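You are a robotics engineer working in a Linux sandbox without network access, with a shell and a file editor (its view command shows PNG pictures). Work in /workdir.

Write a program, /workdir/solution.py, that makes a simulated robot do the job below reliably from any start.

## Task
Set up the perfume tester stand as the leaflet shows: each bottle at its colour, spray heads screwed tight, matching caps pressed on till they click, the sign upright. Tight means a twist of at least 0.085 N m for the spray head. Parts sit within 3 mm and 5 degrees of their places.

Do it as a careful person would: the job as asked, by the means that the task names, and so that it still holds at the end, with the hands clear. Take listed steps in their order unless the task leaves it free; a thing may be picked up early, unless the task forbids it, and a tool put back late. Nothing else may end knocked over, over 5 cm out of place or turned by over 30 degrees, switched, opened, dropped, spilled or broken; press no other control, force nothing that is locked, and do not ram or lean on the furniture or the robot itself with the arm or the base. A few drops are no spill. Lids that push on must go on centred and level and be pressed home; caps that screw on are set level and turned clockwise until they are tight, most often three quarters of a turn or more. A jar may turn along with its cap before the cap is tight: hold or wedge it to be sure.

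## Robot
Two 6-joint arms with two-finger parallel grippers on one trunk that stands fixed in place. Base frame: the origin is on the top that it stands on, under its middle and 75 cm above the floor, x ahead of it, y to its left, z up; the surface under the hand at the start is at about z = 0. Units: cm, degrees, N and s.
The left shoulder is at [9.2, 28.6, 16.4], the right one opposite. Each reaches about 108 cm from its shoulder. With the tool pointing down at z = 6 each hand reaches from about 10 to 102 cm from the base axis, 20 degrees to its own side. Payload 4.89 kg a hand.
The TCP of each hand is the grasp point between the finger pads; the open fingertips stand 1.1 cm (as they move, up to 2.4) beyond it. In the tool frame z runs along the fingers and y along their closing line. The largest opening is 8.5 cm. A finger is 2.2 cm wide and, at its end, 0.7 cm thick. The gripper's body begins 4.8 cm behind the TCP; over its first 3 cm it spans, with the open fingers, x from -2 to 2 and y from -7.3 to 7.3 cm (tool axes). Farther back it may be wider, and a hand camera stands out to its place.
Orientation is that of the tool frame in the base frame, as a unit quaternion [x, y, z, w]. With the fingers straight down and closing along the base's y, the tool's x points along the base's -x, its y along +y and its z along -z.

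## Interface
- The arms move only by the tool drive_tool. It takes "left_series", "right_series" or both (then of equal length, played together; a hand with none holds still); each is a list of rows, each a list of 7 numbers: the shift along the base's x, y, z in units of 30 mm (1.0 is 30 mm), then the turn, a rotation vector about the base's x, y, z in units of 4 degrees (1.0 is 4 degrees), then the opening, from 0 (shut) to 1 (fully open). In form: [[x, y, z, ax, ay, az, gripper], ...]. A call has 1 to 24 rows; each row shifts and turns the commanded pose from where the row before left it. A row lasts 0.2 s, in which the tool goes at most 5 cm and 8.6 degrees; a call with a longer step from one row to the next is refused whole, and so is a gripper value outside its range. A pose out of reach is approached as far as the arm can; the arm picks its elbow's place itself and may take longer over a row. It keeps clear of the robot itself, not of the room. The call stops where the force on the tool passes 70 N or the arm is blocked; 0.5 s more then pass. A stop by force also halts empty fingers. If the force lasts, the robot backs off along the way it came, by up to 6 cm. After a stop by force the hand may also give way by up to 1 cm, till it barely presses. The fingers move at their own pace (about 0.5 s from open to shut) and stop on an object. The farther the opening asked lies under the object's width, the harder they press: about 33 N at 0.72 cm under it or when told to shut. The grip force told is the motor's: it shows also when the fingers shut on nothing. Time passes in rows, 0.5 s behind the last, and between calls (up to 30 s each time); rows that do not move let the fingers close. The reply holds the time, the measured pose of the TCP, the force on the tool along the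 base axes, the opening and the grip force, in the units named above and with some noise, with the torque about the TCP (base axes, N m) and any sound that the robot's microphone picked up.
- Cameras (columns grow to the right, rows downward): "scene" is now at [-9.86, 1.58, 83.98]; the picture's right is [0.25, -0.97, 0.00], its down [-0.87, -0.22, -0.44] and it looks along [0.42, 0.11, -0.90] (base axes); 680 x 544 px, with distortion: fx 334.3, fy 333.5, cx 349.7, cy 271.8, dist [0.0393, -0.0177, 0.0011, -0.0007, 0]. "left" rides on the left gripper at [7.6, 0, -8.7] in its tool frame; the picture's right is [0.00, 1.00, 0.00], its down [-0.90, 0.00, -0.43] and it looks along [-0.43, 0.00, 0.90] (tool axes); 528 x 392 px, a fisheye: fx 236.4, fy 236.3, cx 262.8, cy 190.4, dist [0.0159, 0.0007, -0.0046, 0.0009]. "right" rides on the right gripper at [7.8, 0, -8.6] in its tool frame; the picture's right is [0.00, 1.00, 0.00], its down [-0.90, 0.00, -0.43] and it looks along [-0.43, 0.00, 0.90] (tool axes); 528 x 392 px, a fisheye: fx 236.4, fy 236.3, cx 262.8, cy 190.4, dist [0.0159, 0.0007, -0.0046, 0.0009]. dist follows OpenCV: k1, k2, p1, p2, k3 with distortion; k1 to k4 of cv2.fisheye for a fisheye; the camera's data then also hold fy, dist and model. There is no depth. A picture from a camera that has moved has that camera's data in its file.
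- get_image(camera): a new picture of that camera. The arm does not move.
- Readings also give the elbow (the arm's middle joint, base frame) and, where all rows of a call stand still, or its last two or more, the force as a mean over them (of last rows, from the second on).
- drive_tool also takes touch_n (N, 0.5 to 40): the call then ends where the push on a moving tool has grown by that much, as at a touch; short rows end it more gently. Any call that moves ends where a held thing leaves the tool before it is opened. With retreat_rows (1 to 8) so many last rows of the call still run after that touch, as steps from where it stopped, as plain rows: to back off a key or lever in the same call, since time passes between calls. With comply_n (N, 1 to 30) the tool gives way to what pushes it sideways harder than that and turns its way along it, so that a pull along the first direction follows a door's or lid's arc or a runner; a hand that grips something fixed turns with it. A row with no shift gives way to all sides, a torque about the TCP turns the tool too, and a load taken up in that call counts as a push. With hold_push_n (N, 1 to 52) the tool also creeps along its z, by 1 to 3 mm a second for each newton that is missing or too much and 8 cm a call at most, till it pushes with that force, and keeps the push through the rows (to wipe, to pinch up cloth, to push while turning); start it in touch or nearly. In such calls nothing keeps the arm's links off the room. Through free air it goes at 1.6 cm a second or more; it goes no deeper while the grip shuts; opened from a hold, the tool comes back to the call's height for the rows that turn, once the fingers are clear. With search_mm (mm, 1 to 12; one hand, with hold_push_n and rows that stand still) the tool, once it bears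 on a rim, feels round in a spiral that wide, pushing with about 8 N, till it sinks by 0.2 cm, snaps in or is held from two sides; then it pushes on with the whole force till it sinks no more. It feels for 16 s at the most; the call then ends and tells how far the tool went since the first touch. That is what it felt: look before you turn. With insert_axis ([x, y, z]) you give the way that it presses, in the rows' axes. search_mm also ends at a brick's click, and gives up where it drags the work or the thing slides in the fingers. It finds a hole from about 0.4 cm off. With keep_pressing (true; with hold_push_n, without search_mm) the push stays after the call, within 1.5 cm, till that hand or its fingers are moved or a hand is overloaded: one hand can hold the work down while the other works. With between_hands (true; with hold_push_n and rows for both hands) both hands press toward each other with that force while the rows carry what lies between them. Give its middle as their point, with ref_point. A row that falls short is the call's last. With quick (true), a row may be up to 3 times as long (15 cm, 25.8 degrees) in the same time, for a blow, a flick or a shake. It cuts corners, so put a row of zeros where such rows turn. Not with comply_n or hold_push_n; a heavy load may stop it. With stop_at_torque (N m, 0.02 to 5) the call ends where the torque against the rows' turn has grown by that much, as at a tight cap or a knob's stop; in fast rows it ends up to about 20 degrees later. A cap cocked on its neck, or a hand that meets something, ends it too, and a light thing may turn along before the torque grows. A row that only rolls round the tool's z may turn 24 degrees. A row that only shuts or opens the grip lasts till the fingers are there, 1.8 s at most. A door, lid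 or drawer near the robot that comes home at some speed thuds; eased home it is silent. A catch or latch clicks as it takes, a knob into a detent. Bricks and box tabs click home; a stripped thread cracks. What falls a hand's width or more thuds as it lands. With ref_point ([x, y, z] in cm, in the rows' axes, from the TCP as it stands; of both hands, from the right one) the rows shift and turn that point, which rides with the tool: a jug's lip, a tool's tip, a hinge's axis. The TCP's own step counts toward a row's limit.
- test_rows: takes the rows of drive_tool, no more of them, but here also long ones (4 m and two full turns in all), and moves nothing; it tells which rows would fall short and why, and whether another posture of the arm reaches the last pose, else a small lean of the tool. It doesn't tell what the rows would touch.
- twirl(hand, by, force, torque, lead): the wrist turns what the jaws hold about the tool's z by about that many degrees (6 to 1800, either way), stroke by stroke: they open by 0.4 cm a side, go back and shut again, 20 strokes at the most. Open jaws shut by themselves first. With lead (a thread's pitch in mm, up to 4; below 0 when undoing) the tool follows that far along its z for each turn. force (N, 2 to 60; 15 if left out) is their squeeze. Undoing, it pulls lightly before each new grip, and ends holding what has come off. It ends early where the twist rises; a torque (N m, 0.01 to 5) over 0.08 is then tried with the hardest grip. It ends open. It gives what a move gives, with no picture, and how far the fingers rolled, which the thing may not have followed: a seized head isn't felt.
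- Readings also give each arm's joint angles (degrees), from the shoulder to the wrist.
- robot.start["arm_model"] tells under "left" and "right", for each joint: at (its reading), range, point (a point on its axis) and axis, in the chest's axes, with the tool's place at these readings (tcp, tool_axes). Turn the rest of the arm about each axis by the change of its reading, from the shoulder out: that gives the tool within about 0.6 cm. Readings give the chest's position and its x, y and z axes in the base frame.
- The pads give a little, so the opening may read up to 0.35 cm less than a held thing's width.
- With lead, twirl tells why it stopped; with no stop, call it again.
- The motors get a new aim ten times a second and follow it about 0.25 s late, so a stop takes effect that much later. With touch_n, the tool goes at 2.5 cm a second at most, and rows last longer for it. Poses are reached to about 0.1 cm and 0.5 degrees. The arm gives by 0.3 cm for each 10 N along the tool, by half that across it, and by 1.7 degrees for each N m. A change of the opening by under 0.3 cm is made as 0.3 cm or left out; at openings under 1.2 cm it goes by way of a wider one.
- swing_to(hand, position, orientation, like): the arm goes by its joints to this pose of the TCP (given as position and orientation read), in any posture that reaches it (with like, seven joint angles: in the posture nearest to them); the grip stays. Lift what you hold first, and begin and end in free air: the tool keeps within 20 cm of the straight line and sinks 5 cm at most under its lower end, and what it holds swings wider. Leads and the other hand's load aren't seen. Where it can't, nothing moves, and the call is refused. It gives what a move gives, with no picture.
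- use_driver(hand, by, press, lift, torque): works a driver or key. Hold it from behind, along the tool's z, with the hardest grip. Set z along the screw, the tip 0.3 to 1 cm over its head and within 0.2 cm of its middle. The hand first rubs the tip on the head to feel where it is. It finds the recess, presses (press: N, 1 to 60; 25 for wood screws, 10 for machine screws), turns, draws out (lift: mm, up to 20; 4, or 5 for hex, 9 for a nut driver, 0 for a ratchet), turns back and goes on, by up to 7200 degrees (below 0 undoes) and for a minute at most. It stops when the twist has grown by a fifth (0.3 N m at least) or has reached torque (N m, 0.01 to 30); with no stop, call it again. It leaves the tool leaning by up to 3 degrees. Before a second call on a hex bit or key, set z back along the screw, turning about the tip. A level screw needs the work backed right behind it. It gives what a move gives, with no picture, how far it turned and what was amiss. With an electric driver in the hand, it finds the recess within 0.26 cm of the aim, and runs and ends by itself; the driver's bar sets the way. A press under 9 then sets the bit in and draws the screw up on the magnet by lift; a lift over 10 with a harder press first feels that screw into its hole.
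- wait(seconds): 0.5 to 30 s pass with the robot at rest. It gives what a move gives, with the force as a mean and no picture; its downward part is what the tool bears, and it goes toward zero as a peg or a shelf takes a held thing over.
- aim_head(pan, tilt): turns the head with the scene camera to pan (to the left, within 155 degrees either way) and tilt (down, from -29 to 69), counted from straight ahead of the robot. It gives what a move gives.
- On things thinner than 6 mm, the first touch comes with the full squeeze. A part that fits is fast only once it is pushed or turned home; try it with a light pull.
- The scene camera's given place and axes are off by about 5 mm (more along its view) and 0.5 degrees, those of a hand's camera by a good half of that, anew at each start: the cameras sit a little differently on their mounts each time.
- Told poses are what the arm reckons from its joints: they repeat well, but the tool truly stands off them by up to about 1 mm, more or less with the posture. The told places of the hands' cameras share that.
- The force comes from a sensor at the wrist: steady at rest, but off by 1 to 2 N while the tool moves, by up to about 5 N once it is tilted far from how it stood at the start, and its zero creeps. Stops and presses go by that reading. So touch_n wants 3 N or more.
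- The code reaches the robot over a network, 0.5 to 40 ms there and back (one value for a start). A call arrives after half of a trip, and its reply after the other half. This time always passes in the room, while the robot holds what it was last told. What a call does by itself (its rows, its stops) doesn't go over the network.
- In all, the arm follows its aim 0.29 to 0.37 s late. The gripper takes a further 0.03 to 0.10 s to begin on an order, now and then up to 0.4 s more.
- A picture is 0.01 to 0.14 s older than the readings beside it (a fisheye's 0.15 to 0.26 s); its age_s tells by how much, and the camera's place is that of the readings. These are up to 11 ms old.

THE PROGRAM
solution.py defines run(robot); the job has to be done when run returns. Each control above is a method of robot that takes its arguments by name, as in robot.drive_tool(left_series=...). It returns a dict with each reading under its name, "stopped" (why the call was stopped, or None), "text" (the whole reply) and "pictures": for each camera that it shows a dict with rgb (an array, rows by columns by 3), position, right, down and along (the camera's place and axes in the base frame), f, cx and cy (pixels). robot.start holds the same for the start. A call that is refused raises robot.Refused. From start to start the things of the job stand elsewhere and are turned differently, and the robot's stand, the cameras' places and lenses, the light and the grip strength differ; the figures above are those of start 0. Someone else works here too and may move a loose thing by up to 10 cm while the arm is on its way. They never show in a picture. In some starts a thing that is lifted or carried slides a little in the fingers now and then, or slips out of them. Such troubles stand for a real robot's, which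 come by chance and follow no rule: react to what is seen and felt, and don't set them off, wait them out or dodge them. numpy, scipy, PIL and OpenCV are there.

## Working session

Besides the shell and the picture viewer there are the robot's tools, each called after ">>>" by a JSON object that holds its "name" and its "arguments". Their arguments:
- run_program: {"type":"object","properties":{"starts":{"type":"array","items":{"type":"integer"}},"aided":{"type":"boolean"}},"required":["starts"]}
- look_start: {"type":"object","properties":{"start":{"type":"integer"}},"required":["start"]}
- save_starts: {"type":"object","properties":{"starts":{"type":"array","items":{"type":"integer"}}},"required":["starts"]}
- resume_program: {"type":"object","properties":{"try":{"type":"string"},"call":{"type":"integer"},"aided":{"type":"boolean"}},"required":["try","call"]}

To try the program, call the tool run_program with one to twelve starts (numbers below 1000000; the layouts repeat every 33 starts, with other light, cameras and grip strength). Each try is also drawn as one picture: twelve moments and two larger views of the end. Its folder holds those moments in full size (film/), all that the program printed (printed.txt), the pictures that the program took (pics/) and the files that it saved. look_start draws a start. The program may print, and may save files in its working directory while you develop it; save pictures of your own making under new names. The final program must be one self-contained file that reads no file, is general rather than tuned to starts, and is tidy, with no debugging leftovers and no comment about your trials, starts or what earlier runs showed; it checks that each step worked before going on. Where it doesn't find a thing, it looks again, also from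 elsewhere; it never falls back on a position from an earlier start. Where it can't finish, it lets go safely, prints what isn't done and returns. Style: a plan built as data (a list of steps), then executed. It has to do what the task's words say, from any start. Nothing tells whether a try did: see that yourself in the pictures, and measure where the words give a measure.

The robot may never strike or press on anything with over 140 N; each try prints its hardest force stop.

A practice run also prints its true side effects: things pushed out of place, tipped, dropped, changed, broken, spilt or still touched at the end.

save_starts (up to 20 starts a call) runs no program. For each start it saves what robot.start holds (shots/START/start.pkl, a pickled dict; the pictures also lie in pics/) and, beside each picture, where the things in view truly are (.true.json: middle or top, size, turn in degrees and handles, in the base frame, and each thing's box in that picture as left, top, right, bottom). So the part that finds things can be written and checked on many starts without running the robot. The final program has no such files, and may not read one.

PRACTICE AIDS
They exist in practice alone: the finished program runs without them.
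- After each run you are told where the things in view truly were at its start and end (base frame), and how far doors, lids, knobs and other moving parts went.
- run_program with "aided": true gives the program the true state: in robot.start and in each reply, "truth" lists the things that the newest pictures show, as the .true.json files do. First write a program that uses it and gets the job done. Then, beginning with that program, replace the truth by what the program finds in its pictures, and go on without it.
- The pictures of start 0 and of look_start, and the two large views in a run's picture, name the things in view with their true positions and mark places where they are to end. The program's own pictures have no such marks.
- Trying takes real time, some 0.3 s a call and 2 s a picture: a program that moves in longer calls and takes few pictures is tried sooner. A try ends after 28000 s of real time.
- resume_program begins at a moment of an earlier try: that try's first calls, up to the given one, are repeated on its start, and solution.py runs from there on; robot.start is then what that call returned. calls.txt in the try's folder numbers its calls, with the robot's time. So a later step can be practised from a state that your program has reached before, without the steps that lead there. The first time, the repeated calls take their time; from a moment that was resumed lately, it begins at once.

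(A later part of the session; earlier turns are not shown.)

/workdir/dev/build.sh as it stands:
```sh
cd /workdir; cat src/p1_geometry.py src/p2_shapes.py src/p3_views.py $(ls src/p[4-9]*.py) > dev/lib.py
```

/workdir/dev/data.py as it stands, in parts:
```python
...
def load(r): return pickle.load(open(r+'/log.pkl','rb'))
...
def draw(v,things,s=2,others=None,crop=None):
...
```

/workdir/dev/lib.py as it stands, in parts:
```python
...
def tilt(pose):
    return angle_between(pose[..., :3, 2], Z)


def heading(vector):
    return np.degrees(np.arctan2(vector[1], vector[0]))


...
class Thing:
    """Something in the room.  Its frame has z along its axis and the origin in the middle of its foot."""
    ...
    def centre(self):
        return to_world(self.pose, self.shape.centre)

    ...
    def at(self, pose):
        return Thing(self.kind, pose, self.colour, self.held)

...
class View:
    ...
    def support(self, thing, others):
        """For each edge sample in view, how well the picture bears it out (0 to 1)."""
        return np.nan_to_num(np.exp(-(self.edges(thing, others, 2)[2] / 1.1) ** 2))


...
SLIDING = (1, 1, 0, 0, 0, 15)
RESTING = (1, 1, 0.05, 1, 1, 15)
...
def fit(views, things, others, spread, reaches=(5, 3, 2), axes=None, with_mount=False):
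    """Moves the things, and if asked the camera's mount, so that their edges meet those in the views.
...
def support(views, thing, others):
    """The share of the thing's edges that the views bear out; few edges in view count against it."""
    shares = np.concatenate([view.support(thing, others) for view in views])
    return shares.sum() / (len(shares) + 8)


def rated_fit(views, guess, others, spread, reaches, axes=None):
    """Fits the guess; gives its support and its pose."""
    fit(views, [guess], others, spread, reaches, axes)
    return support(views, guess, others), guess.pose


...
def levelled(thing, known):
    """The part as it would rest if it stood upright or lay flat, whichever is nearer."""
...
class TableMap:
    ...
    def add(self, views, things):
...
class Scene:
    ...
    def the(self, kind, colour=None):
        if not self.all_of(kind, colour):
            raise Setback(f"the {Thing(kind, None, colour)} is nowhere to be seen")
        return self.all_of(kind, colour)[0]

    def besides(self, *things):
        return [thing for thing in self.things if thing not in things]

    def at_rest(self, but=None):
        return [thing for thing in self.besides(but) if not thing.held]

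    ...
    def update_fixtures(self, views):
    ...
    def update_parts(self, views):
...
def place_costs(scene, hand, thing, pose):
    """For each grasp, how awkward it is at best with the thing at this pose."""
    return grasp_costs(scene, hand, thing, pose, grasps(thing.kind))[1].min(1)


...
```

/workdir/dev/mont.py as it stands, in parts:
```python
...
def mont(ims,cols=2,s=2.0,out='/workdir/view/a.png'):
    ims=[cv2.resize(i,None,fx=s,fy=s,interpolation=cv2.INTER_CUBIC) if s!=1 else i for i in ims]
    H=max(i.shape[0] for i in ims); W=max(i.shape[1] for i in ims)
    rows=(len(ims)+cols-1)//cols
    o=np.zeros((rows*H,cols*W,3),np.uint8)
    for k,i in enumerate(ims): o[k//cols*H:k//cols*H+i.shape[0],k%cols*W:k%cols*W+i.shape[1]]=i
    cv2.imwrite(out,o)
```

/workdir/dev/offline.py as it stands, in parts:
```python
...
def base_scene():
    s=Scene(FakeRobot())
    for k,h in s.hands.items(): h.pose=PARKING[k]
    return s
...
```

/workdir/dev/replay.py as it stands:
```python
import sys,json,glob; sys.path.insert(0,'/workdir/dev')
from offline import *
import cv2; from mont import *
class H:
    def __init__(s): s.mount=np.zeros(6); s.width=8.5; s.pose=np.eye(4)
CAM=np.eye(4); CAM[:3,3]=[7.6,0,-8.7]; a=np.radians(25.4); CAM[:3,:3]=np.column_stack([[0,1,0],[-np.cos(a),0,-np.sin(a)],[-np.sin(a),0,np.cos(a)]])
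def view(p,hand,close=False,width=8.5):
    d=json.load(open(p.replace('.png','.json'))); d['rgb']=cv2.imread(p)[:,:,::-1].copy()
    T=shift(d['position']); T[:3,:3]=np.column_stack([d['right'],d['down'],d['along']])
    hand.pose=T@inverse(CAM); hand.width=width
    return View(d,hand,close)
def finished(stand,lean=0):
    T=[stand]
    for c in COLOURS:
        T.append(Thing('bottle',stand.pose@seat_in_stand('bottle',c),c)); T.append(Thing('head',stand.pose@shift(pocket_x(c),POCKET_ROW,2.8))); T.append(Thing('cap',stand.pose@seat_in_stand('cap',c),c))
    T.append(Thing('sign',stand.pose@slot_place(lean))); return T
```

View /workdir/view/a.png

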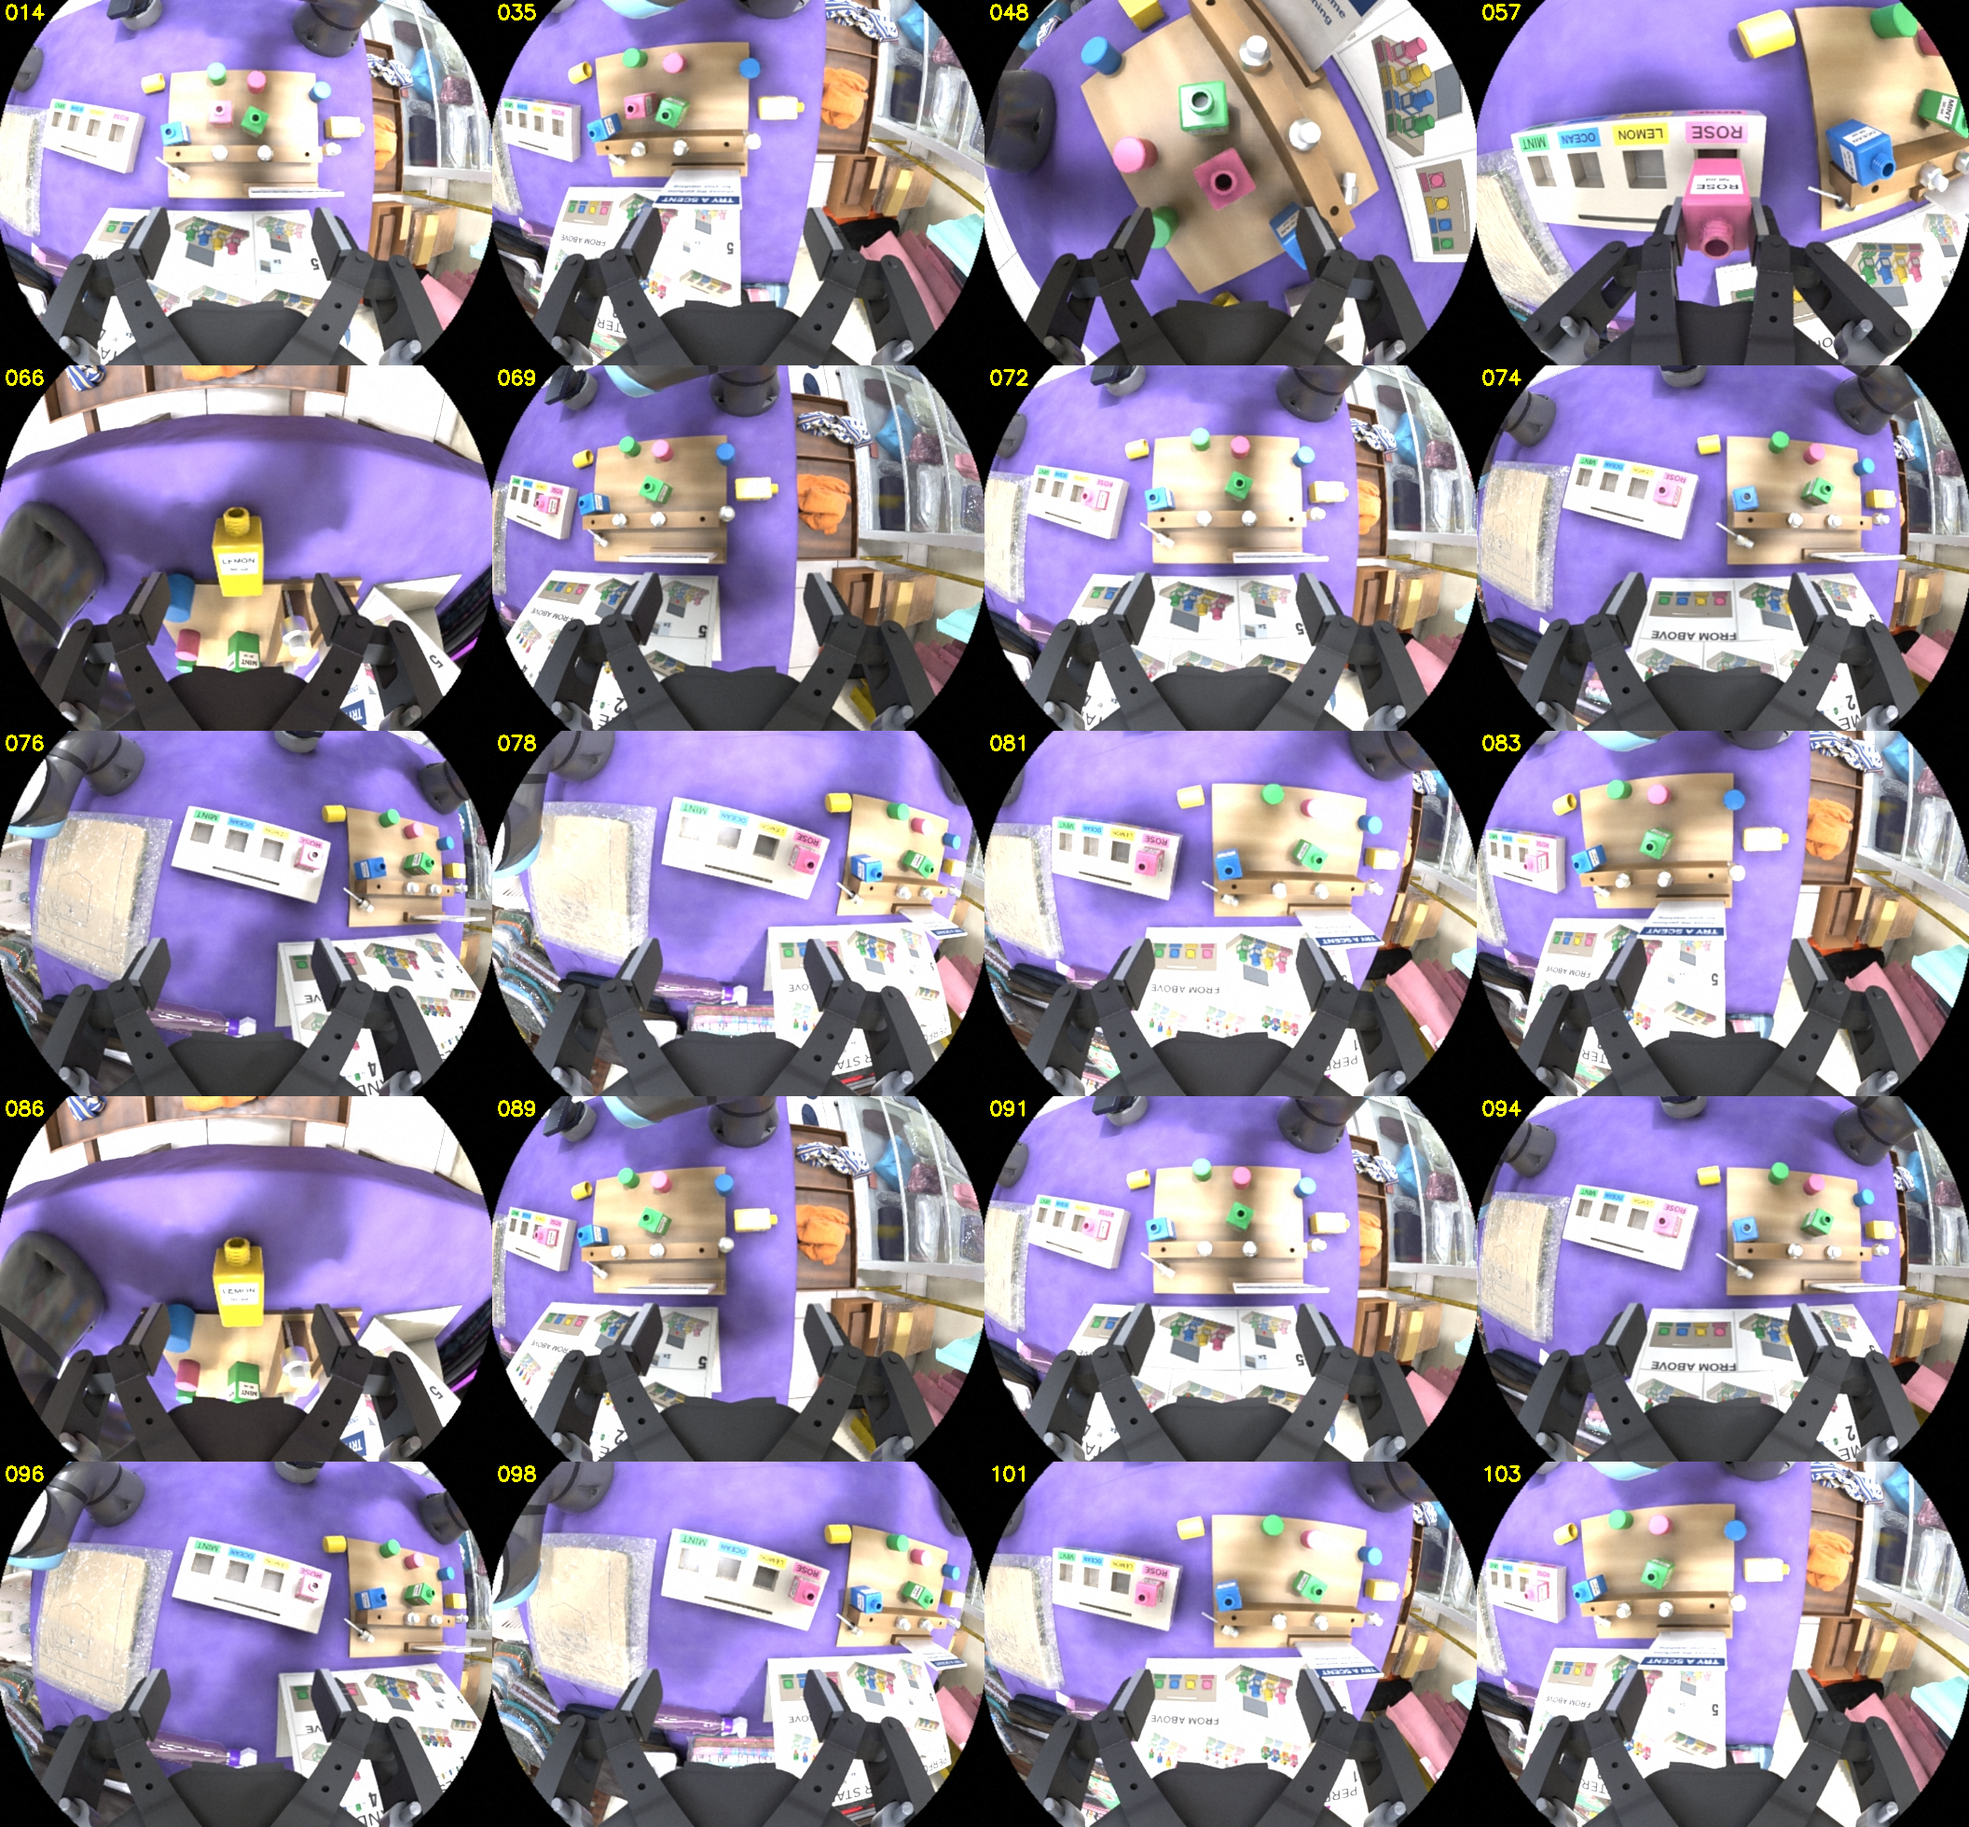

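```bash
cd /workdir/dev; cat > t_2014.py <<'EOF'
from replay import *
P=sorted(glob.glob('/workdir/runs/038_start2014/pics/*_left.png'))
h=H(); cal=[view(p,h) for p in P[1:11]]
s=base_scene(); print(s.update_fixtures(cal[:7])); st=s.the('stand'); b=s.the('board')
s.table.add(cal[:7],s.at_rest())
fit(cal,[st,b],s.at_rest(),SLIDING,(8,6,4,3,2,1.5),with_mount=True); print(h.mount)
s.update_parts(cal[:7]); s.table.add(cal[:7],s.at_rest())
for t in s.things: print(t,t.centre,round(tilt(t.pose),1),round(heading(t.axis),1),round(support(cal[:7],t,s.things),2))
y=s.the('bottle','yellow'); print(y.pose)
hand=s.hands['left']
print(place_costs(s,hand,y,y.pose))
v=view(P[13],h,True); print(P[13])
old=y.at(y.pose)
r,pose=rated_fit([v],y.at(y.pose),s.besides(y),RESTING,(8,5,3,2)); print(r,pose); y.pose=pose; print(y.centre)
print(place_costs(s,hand,y,y.pose))
t=s.table; im=np.dstack([t.bare*120,(t.room>0)*120+t.bare*100,np.clip(-t.room*15,0,255)]).astype(np.uint8)
for k in s.things: im[int(round(k.centre[0]-t.low[0])),int(round(k.centre[1]-t.low[1]))]=(255,0,255)
mont([draw(v,[old],2,s.things),draw(v,[y],2,s.things),draw(cal[0],s.things,2),cv2.resize(im,None,fx=7,fy=7,interpolation=0)],2,1)
pickle.dump((h.mount,[(t.kind,t.colour,t.pose) for t in s.things]),open('/tmp/s2014.pkl','wb'))
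EOF
python t_2014.py
```

```text
True
[ 0.24  0.24 -0.43 -0.32  0.26  0.14]
stand [ 29.09 -10.31   1.8 ] 0.0 0.0 0.68
board [30.59 23.96  2.9 ] 0.0 0.0 0.74
sign [40.68 30.94  8.28] 3.1 -178.3 0.64
pink bottle [28.09 20.34  4.6 ] 0.0 -75.6 0.64
yellow bottle [29.34 44.15  2.5 ] 101.1 93.3 0.5
blue bottle [31.43 12.26  4.6 ] 0.0 116.8 0.68
green bottle [29.51 25.93  4.6 ] 0.0 -71.4 0.52
pink cap [21.59 26.34  2.7 ] 0.0 172.3 0.74
yellow cap [20.29  6.07  1.81] 93.9 -81.9 0.76
blue cap [22.93 38.35  2.7 ] 0.0 152.3 0.79
green cap [19.88 19.15  2.7 ] 0.0 -129.2 0.74
spray head [37.37 10.64  1.93] 90.0 56.2 0.61
spray head [34.94 27.55  5.03] 0.0 -94.9 0.59
spray head [34.89 20.36  5.03] 0.0 69.2 0.58
spray head [34.07 38.82  5.03] 0.0 -85.5 0.57
[[-1.   -0.06 -0.06 29.55]
 [-0.07  0.19  0.98 40.43]
 [-0.05  0.98 -0.19  3.23]
 [ 0.    0.    0.    1.  ]]
[ inf  inf  inf  inf  inf  inf  inf  inf  inf  inf  inf  inf  inf  inf  inf  inf  inf  inf  inf 0.26 0.26  inf  inf  inf  inf  inf  inf  inf  inf  inf  inf  inf  inf  inf  inf  inf  inf  inf 0.51
 0.51  inf  inf  inf  inf]
/workdir/runs/038_start2014/pics/066_left.png
0.5221448733141768 [[-0.99 -0.07 -0.1  29.9 ]
 [-0.12  0.19  0.98 40.34]
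 [-0.05  0.98 -0.19  3.23]
 [ 0.    0.    0.    1.  ]]
[29.51 44.05  2.5 ]
[ inf  inf  inf  inf  inf  inf  inf  inf  inf  inf  inf  inf  inf  inf  inf  inf  inf  inf  inf  inf 0.26  inf  inf  inf  inf  inf  inf  inf  inf  inf  inf  inf  inf  inf  inf  inf  inf  inf 1.1
 1.1   inf  inf  inf  inf]
```

View /workdir/view/a.png

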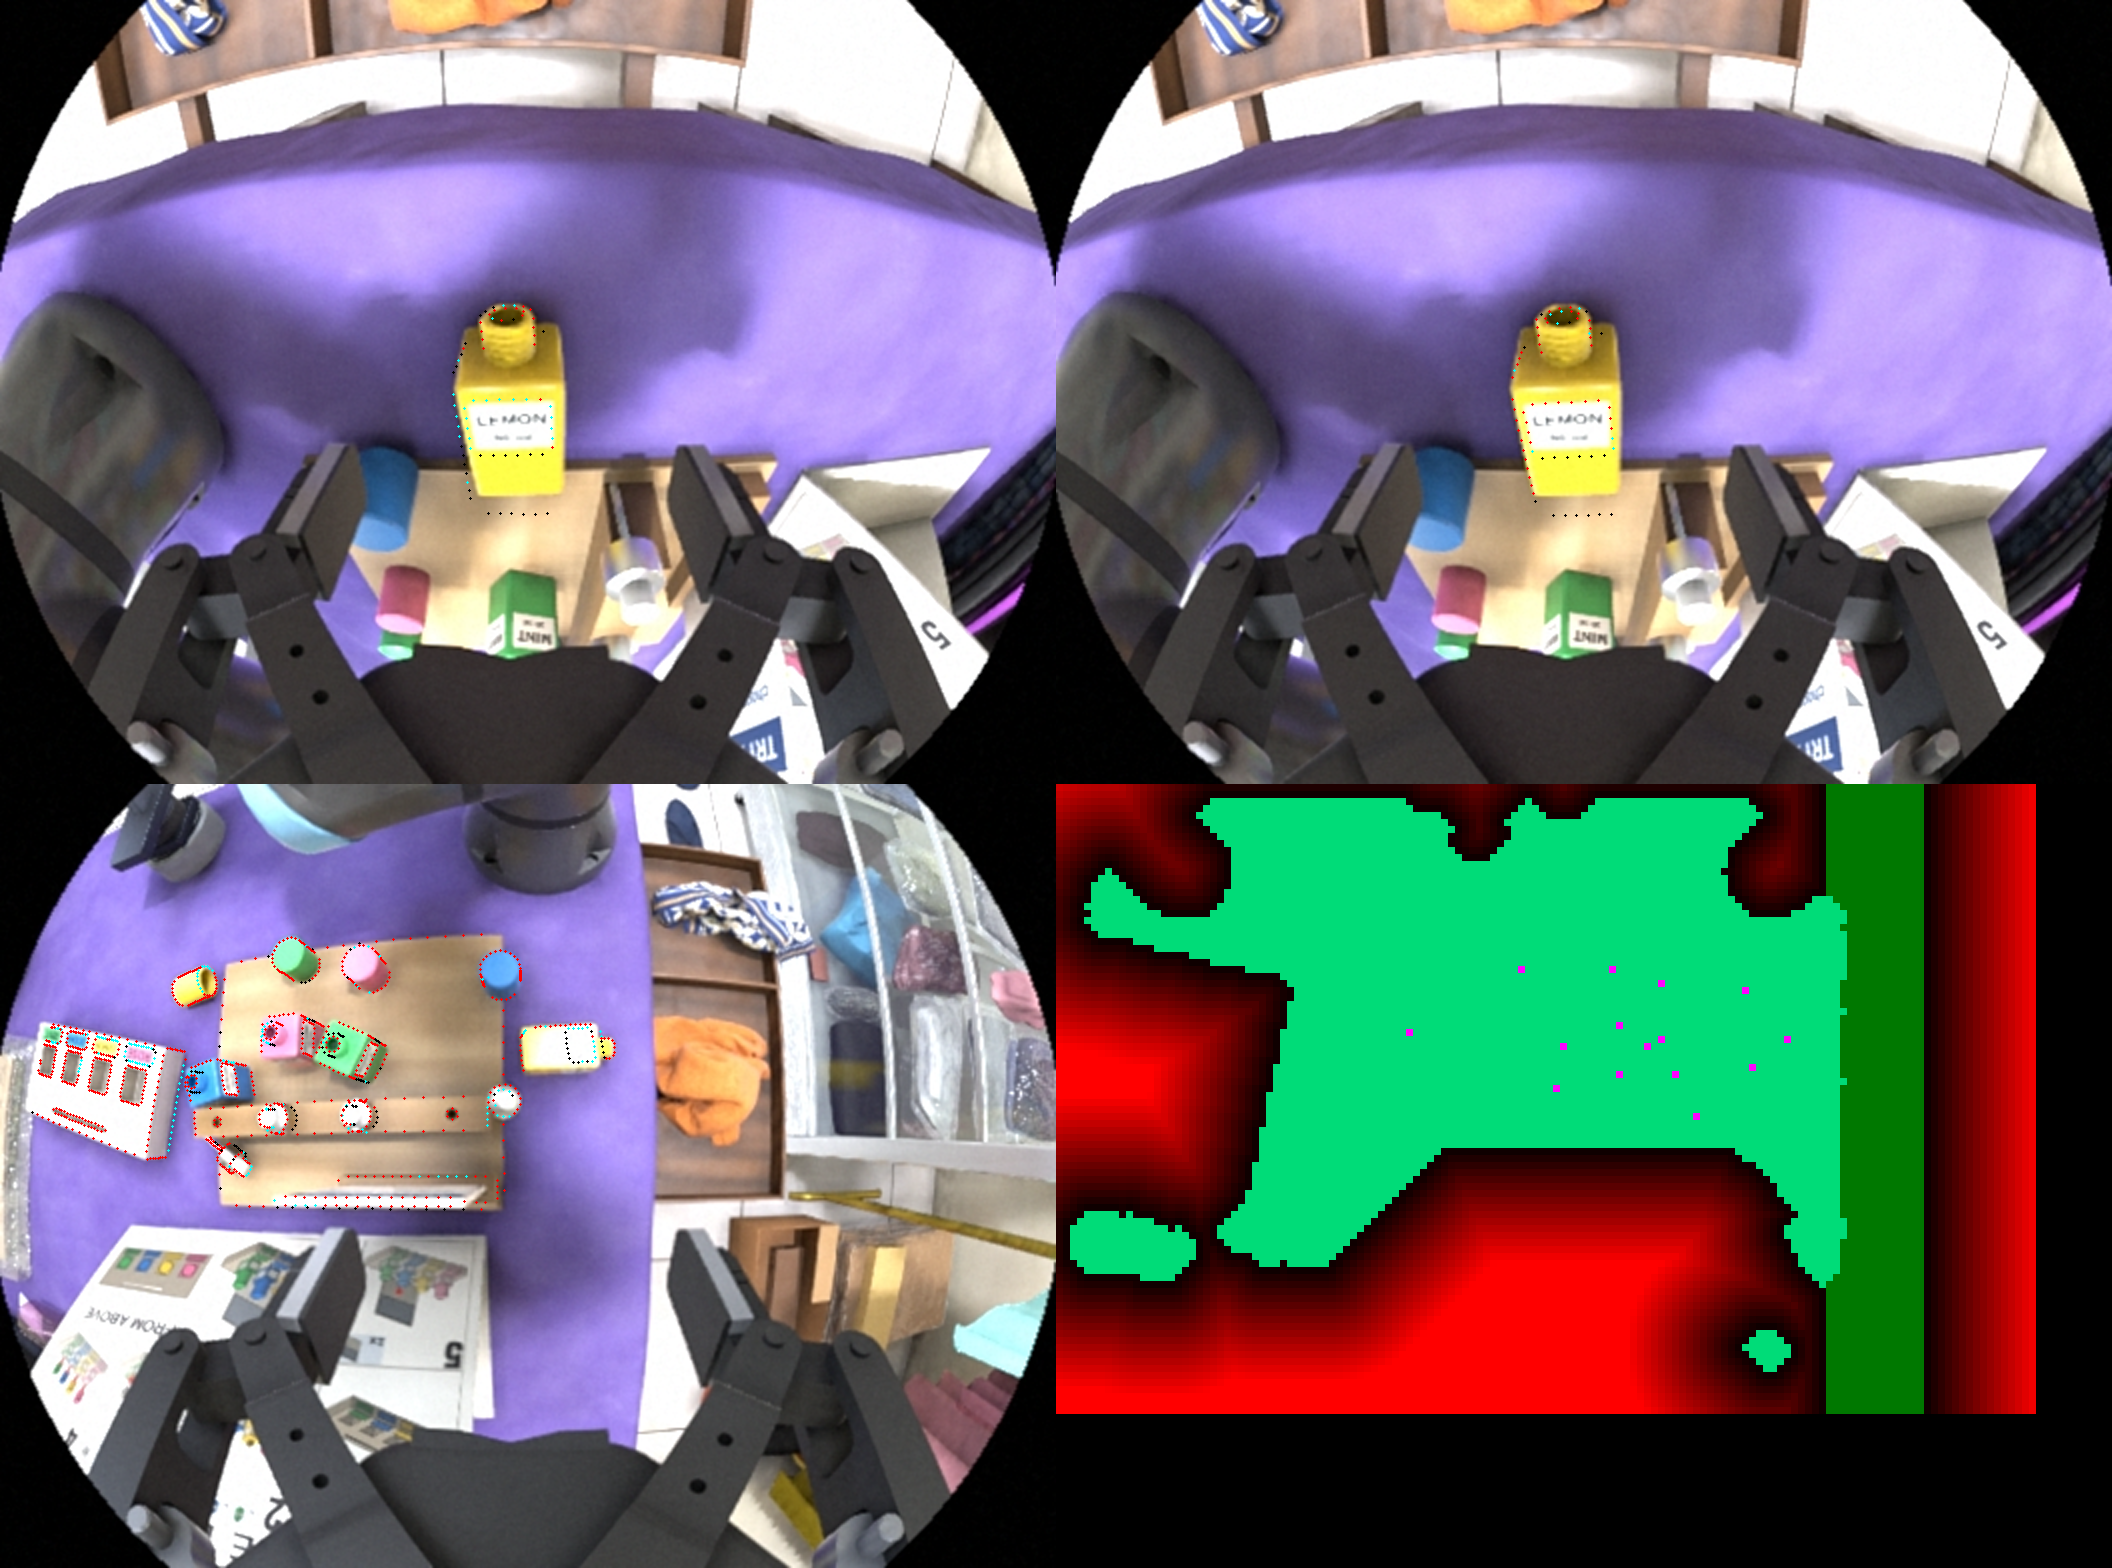

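```bash
cd /workdir/dev; cat > t_2014b.py <<'EOF'
from replay import *
P=sorted(glob.glob('/workdir/runs/038_start2014/pics/*_left.png'))
h=H(); h.mount,T=pickle.load(open('/tmp/s2014.pkl','rb')); T=[Thing(k,p,c) for k,c,p in T]
V=[view(p,h) for p in P[1:8]]; y=[t for t in T if t.kind=='bottle' and t.colour=='yellow'][0]; O=[t for t in T if t is not y]
l=levelled(y,O); print(l.centre); print(rated_fit(V,l,O,SLIDING,(3,2,2))[0],l.centre,heading(l.axis))
ims=[draw(V[0],[l],2,O)]
for k in (13,21,29,37):
    v=view(P[k],h,True); 
    a=y.at(y.pose); b=levelled(y,O)
    print(P[k],[(round(rated_fit([v],g,O,RESTING,(8,5,3,2))[0],2),g.centre,round(tilt(g.pose),1),round(heading(g.axis),1)) for g in (a,b)])
    ims.append(draw(v,[b],2,O))
mont(ims[:4],2,1)
EOF
python t_2014b.py
```

```text
[29.51 44.05  1.8 ]
0.41592392284183155 [29.29 44.1   1.8 ] 93.26776425503957
/workdir/runs/038_start2014/pics/066_left.png [(np.float64(0.52), array([29.51, 44.05,  2.5 ]), np.float64(101.1), np.float64(96.2)), (np.float64(0.64), array([29.32, 43.95,  1.81]), np.float64(90.3), np.float64(93.0))]
/workdir/runs/038_start2014/pics/086_left.png [(np.float64(0.52), array([29.48, 44.04,  2.5 ]), np.float64(101.1), np.float64(96.2)), (np.float64(0.59), array([29.31, 43.95,  1.81]), np.float64(90.3), np.float64(93.2))]
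/workdir/runs/038_start2014/pics/106_left.png [(np.float64(0.56), array([29.41, 43.83,  2.5 ]), np.float64(100.9), np.float64(93.3)), (np.float64(0.64), array([29.35, 44.16,  1.81]), np.float64(90.1), np.float64(92.8))]
/workdir/runs/038_start2014/pics/125_left.png [(np.float64(0.56), array([29.39, 43.82,  2.5 ]), np.float64(100.9), np.float64(93.2)), (np.float64(0.65), array([29.34, 44.14,  1.81]), np.float64(90.1), np.float64(92.8))]
```

View /workdir/view/a.png

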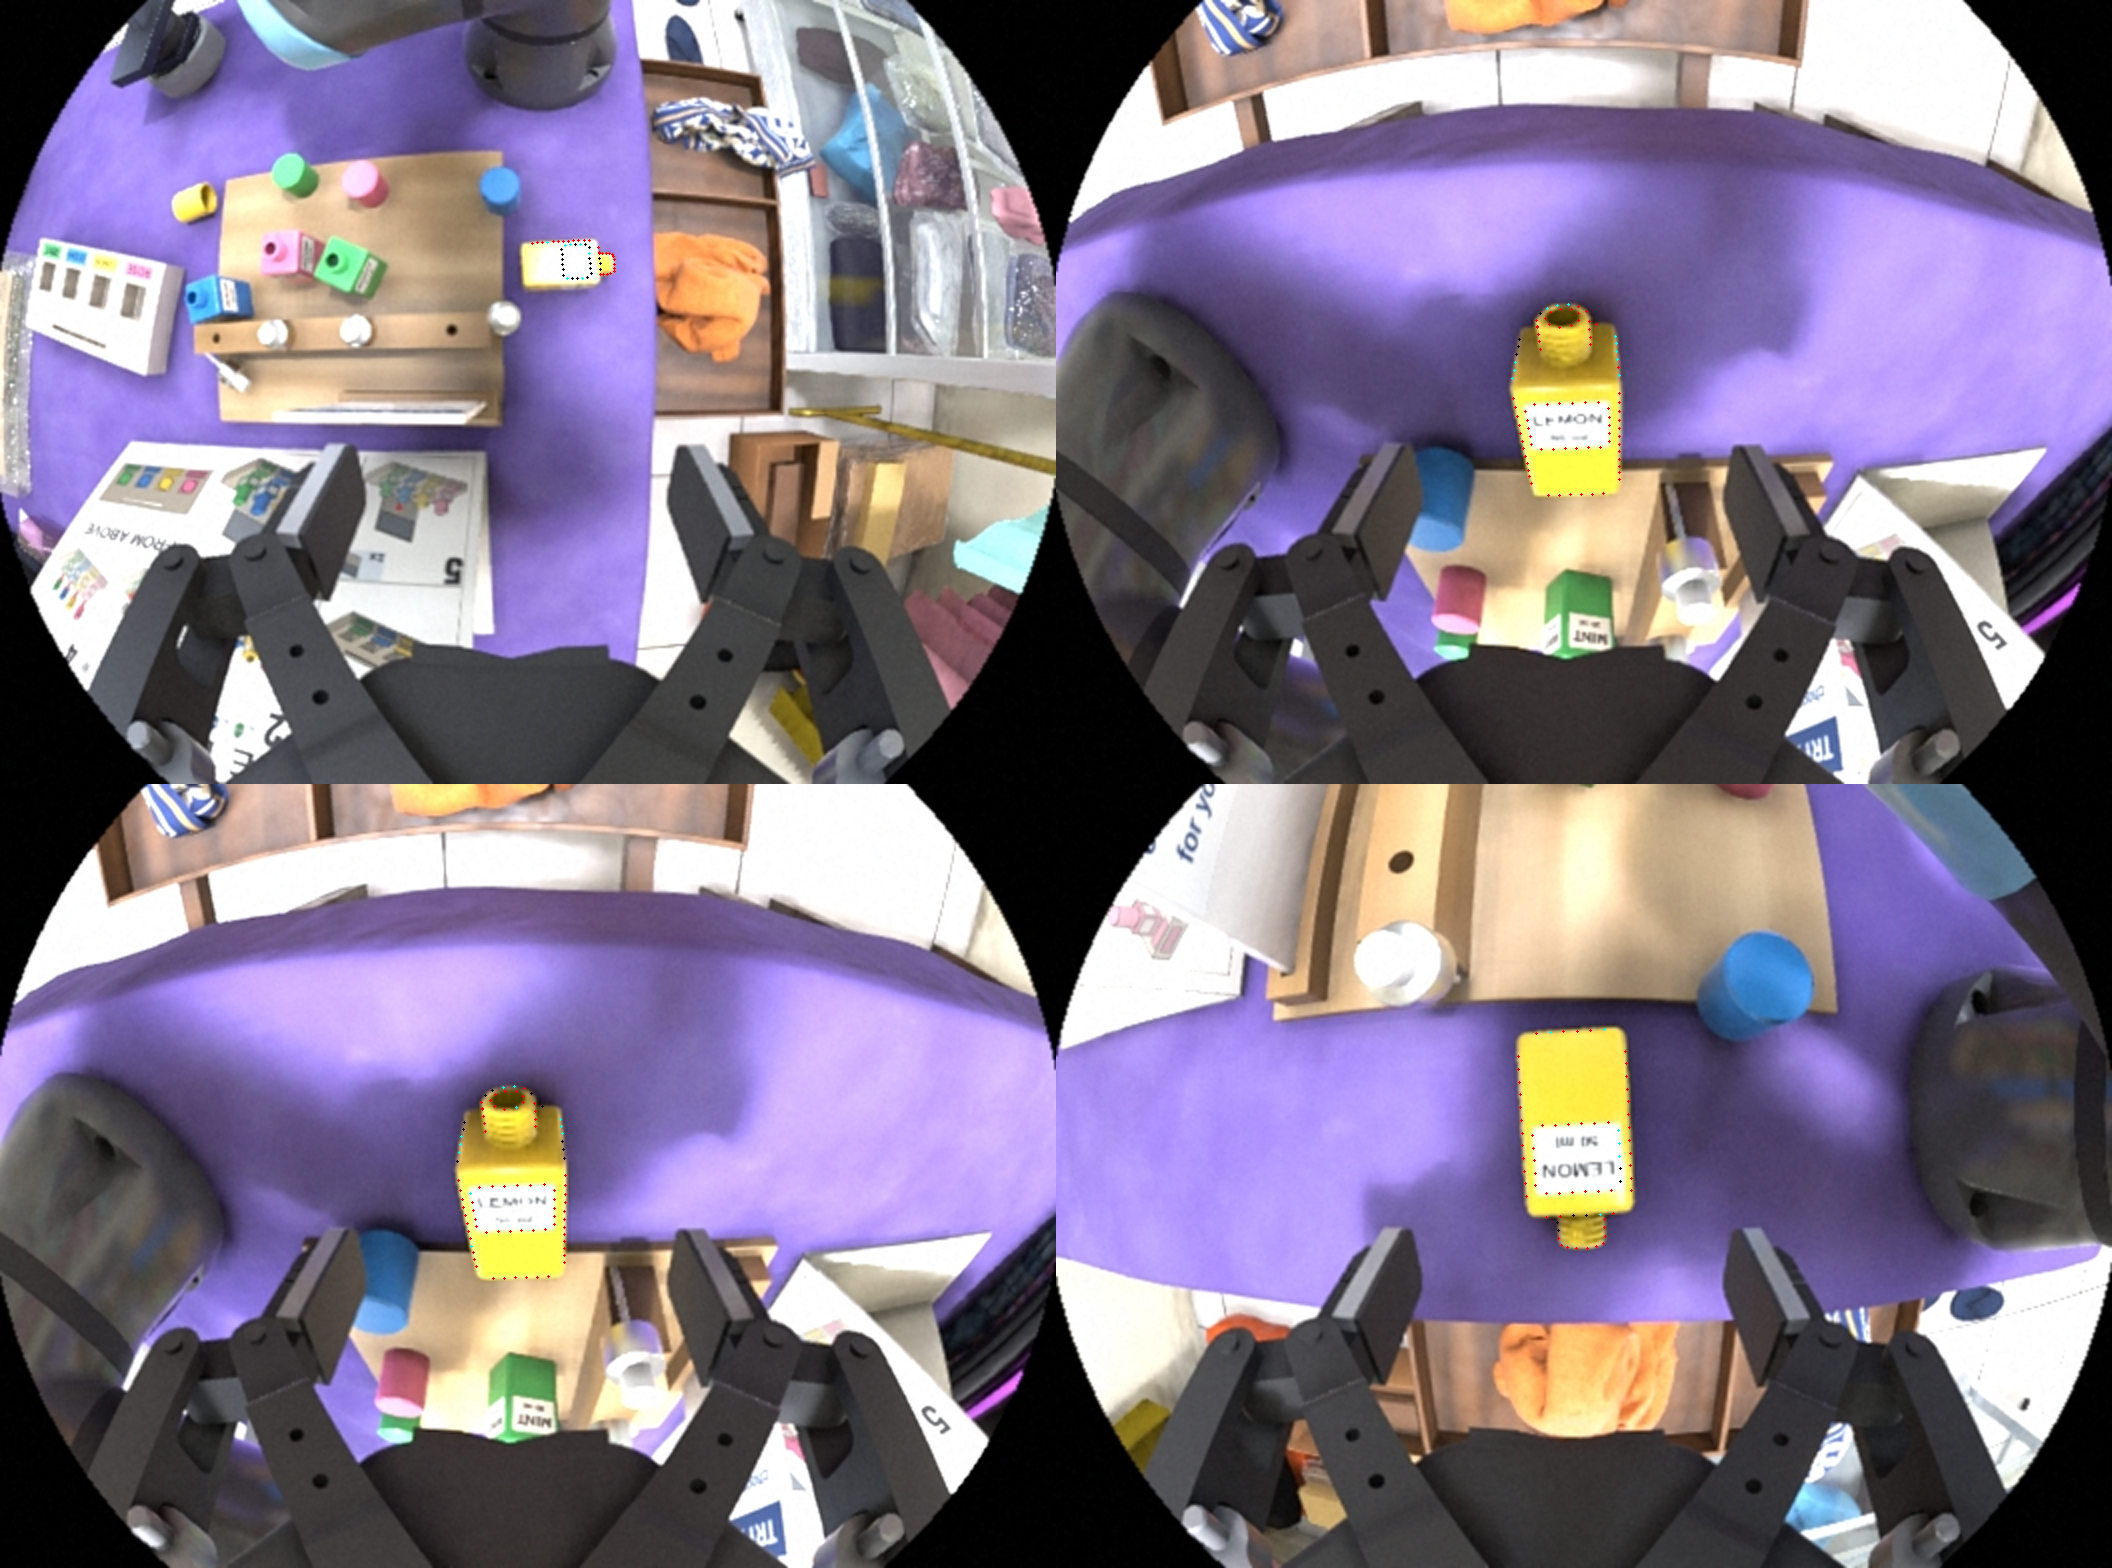

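```bash
cd /workdir; cat dev/mk.sh; cat dev/hooks.py 2>/dev/null | head -120; ls dev; ls -d runs/*/log.pkl | wc -l; ls -d runs/*/log.pkl | tail -40 | tr '\n' ' '
```

```text
cd /workdir; sh dev/build.sh; cat dev/lib.py dev/hooks.py $1 > solution.py; python -c "import solution"

# ======== dev hooks (not part of the final program)
import pickle as _pk, time as _tm
_LOG=[]
def _fmt(t): return '%s(%.2f,%.2f,%.2f|%.0f)'%(t,*t.centre,tilt(t.pose))
def dump_scene(scene,name='scene.pkl',start=None):
    _pk.dump(dict(things=[(t.kind,t.colour,t.pose) for t in scene.things],bare=scene.table.bare,room=scene.table.room,mounts={k:h.mount for k,h in scene.hands.items()},
        poses={k:h.pose for k,h in scene.hands.items()},start={k:v for k,v in start.items() if k!='pictures'},eyes={k:start['pictures'][k]['position'] for k in scene.hands}),open(name,'wb'))
_look=Hand.look
def _logged_look(self,close=True):
    r=self.robot.get_image(camera=self.name); pic=r['pictures'][self.name]
    _LOG.append((getattr(self,'tag',''),self.name,self.pose.copy(),self.width,pic,r.get('truth'),self.mount.copy(),
        [(t.kind,t.colour,t.pose.copy()) for t in _SCENE[0].things] if _SCENE else [],None if self.load is None else (self.load.kind,self.load.colour,self.load.pose.copy())))
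    v=View(pic,self,close); v.number=len(_LOG)-1; v.truth=r.get('truth'); return v
Hand.look=_logged_look
_SCENE=[]
_init=Scene.__init__
def _scene_init(self,robot): _init(self,robot); _SCENE[:]=[self]
Scene.__init__=_scene_init
def save_log(robot): _pk.dump(({k:v for k,v in robot.start.items() if k!='pictures'},_LOG),open('log.pkl','wb'))
_call=Hand.call
_SKIP=('left_','right_','time','chest','head pan','left joints','right joints')
def _logged_call(self,control,**kw):
    try: return _call(self,control,**kw)
    finally:
        r=self.reply; ex=[l.replace('the force on the tool changed by as much as','touch').replace('stopped in ','').replace(' hand)',')').replace('tool went since the first touch','went')[:60] for l in r['text'].split('\n') if not l.startswith(_SKIP) and l.strip() and not l.startswith(('stops so far','hardest press'))]+([r['heard']] if 'heard' in r else [])
        if ex or 'hold_push_n' in kw: print('   .',r['time'],control if control!='drive_tool' else {k:v for k,v in kw.items() if 'series' not in k and k!='insert_axis'},'z%.2f'%self.pose[2,3],'F',r[self.name+'_force'],*ex)
Hand.call=_logged_call
_confirm=Scene.confirm
def _logged_confirm(self,view,thing,*a,**k):
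    P=thing.pose; c=thing.centre
    try: _confirm(self,view,thing,*a,**k)
    finally: print('   v%d'%view.number,thing,'d',(thing.centre-c).round(2),'%.1f'%np.linalg.norm(turn_between(P,thing.pose)),'s%.2f'%support([view],thing,self.besides(thing)),_terr(view,thing))
def _terr(view,thing):
    T=[np.array(t['centre']) for t in view.truth or [] if ('head' in t['name'] and thing.kind=='head') or (thing.kind in('stand','sign','board') and t['name'].endswith(thing.kind)) or (thing.colour and t['name'].startswith(thing.colour) and t['name'].endswith('cap')==(thing.kind=='cap'))]
    return 'err %s'%(thing.centre-min(T,key=lambda c:np.linalg.norm(c-thing.centre))).round(2) if T else ''
Scene.confirm=_logged_confirm
_cg=Hand.check_grip
def _logged_cg(self,view,others):
    P=self.load.pose; c=self.load.centre
    try: _cg(self,view,others)
    finally: print('   v%d'%view.number,'grip',self.load,'d',((self.load.centre-c)@self.pose[:3,:3]).round(2),(turn_between(P,self.load.pose)@self.pose[:3,:3]).round(1),'s%.2f'%support([view],self.load,others),_terr(view,self.load))
Hand.check_grip=_logged_cg
def _wrap(cls,name,show):
    f=getattr(cls,name)
    def g(self,*a,**k):
        s=show(self,*a)
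        if s: print(s)
        return f(self,*a,**k)
    setattr(cls,name,g)
_T0=_tm.time()
def _now(): return 't%.0f/w%.0f'%(max(h.reply['time'] for h in _SCENE[0].hands.values()),_tm.time()-_T0)
for _n in ('seat','tighten','press','straighten','check'): _wrap(Job,_n,lambda s,st:'## %s %s'%(st,_now()))
_wrap(Hand,'take',lambda s,t,g,w:'  take %s %s lean %.0f/%.0f w%.1f o%.1f g%s'%(s.name,_fmt(t),180-tilt(s.pose),180-tilt(g),w,s.opening,g[:3,3].round(1)))
_wrap(Job,'make_room',lambda s,t:'  make room for %s'%_fmt(t))
_wrap(Scene,'squeeze_in',lambda s,t:'  squeeze for %s'%_fmt(t))
_wrap(Hand,'let_go',lambda s,o:'  let go %s'%_fmt(s.load))
_sv=Scene.survey
def _logged_sv(self,hand):
    _sv(self,hand); print('## surveyed',_now(),'v',len(_LOG),'missing',self.missing(),'sign',len(self.all_of('sign')),'seated',len(self.seated))
    dump_scene(self,'scene%d.pkl'%len(_LOG),hand.robot.start)
Scene.survey=_logged_sv
_rf=rated_fit
def rated_fit(views,guess,others,spread,*a):
    r=_rf(views,guess,others,spread,*a)
    if spread is IN_SLOT: print('   v%d lean %.1f s%.2f'%(views[0].number,tilt(r[1]),r[0]),_terr(views[0],guess))
    return r
_run=run
def run(robot):
    np.set_printoptions(suppress=True,linewidth=200)
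    import sys,io
    out=sys.stdout; buf=open('trace.txt','w',buffering=1); sys.stdout=buf
    try: _run(robot)
    except BaseException:
        import traceback; traceback.print_exc(file=buf)
    finally:
        print('END',_now()); sys.stdout=out; buf.close(); save_log(robot)
        print(''.join(l for l in open('trace.txt') if not l.startswith(('  ','##')))[-1200:])
all_parts.sh
base0.py
base1.py
base2.py
build.sh
cam0.py
capstat.py
data.py
ed.py
exp6.py
exp7.py
exp8.py
final_v1.py
final_v2.py
grip_024.pkl
grip_025.pkl
head_views.pkl
heads_in_grip.pkl
hooks.py
layouts.py
lib.py
m1.py
m2.py
m3.py
meas.py
mk.sh
mont.py
offline.py
par.pkl
par2.pkl
par3.pkl
pitch0.pkl
pitch1.pkl
plan_a.txt
plan_b.txt
replay.py
rv.py
selfdata.py
selffit.py
selffit2.py
selffit3.py
short.py
show.py
signstat.py
summ.py
survey2.py
survey_prog.py
t_187.py
t_2014.py
t_2014b.py
t_2019.py
t_corr.py
t_crop.py
t_err.py
t_find.py
t_grip.py
t_grip2.py
t_parts.py
t_pitch.py
t_plan.py
t_self.py
t_sign.py
t_stand.py
t_tilt.py
table0.pkl
table4.pkl
table5.pkl
table9.pkl
tmp.py
verify.py
113
runs/029_start187/log.pkl runs/029_start188/log.pkl runs/029_start189/log.pkl runs/029_start190/log.pkl runs/030_start177/log.pkl runs/030_start187/log.pkl runs/030_start191/log.pkl runs/030_start194/log.pkl runs/030_start195/log.pkl runs/030_start199/log.pkl runs/030_start200/log.pkl runs/030_start201/log.pkl runs/030_start203/log.pkl runs/030_start207/log.pkl runs/030_start208/log.pkl runs/030_start212/log.pkl runs/031_start187/log.pkl runs/031_start191/log.pkl runs/031_start220/log.pkl runs/031_start224/log.pkl runs/031_start229/log.pkl runs/031_start234/log.pkl runs/031_start241/log.pkl runs/031_start249/log.pkl runs/033_start194/log.pkl runs/033_start201/log.pkl runs/033_start208/log.pkl runs/033_start249/log.pkl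 runs/034_start194/log.pkl runs/034_start201/log.pkl runs/034_start208/log.pkl runs/035_start194/log.pkl runs/035_start201/log.pkl runs/035_start208/log.pkl runs/036_start194/log.pkl runs/036_start201/log.pkl runs/036_start249/log.pkl runs/037_start194/log.pkl runs/037_start201/log.pkl runs/037_start215/log.pkl 
```

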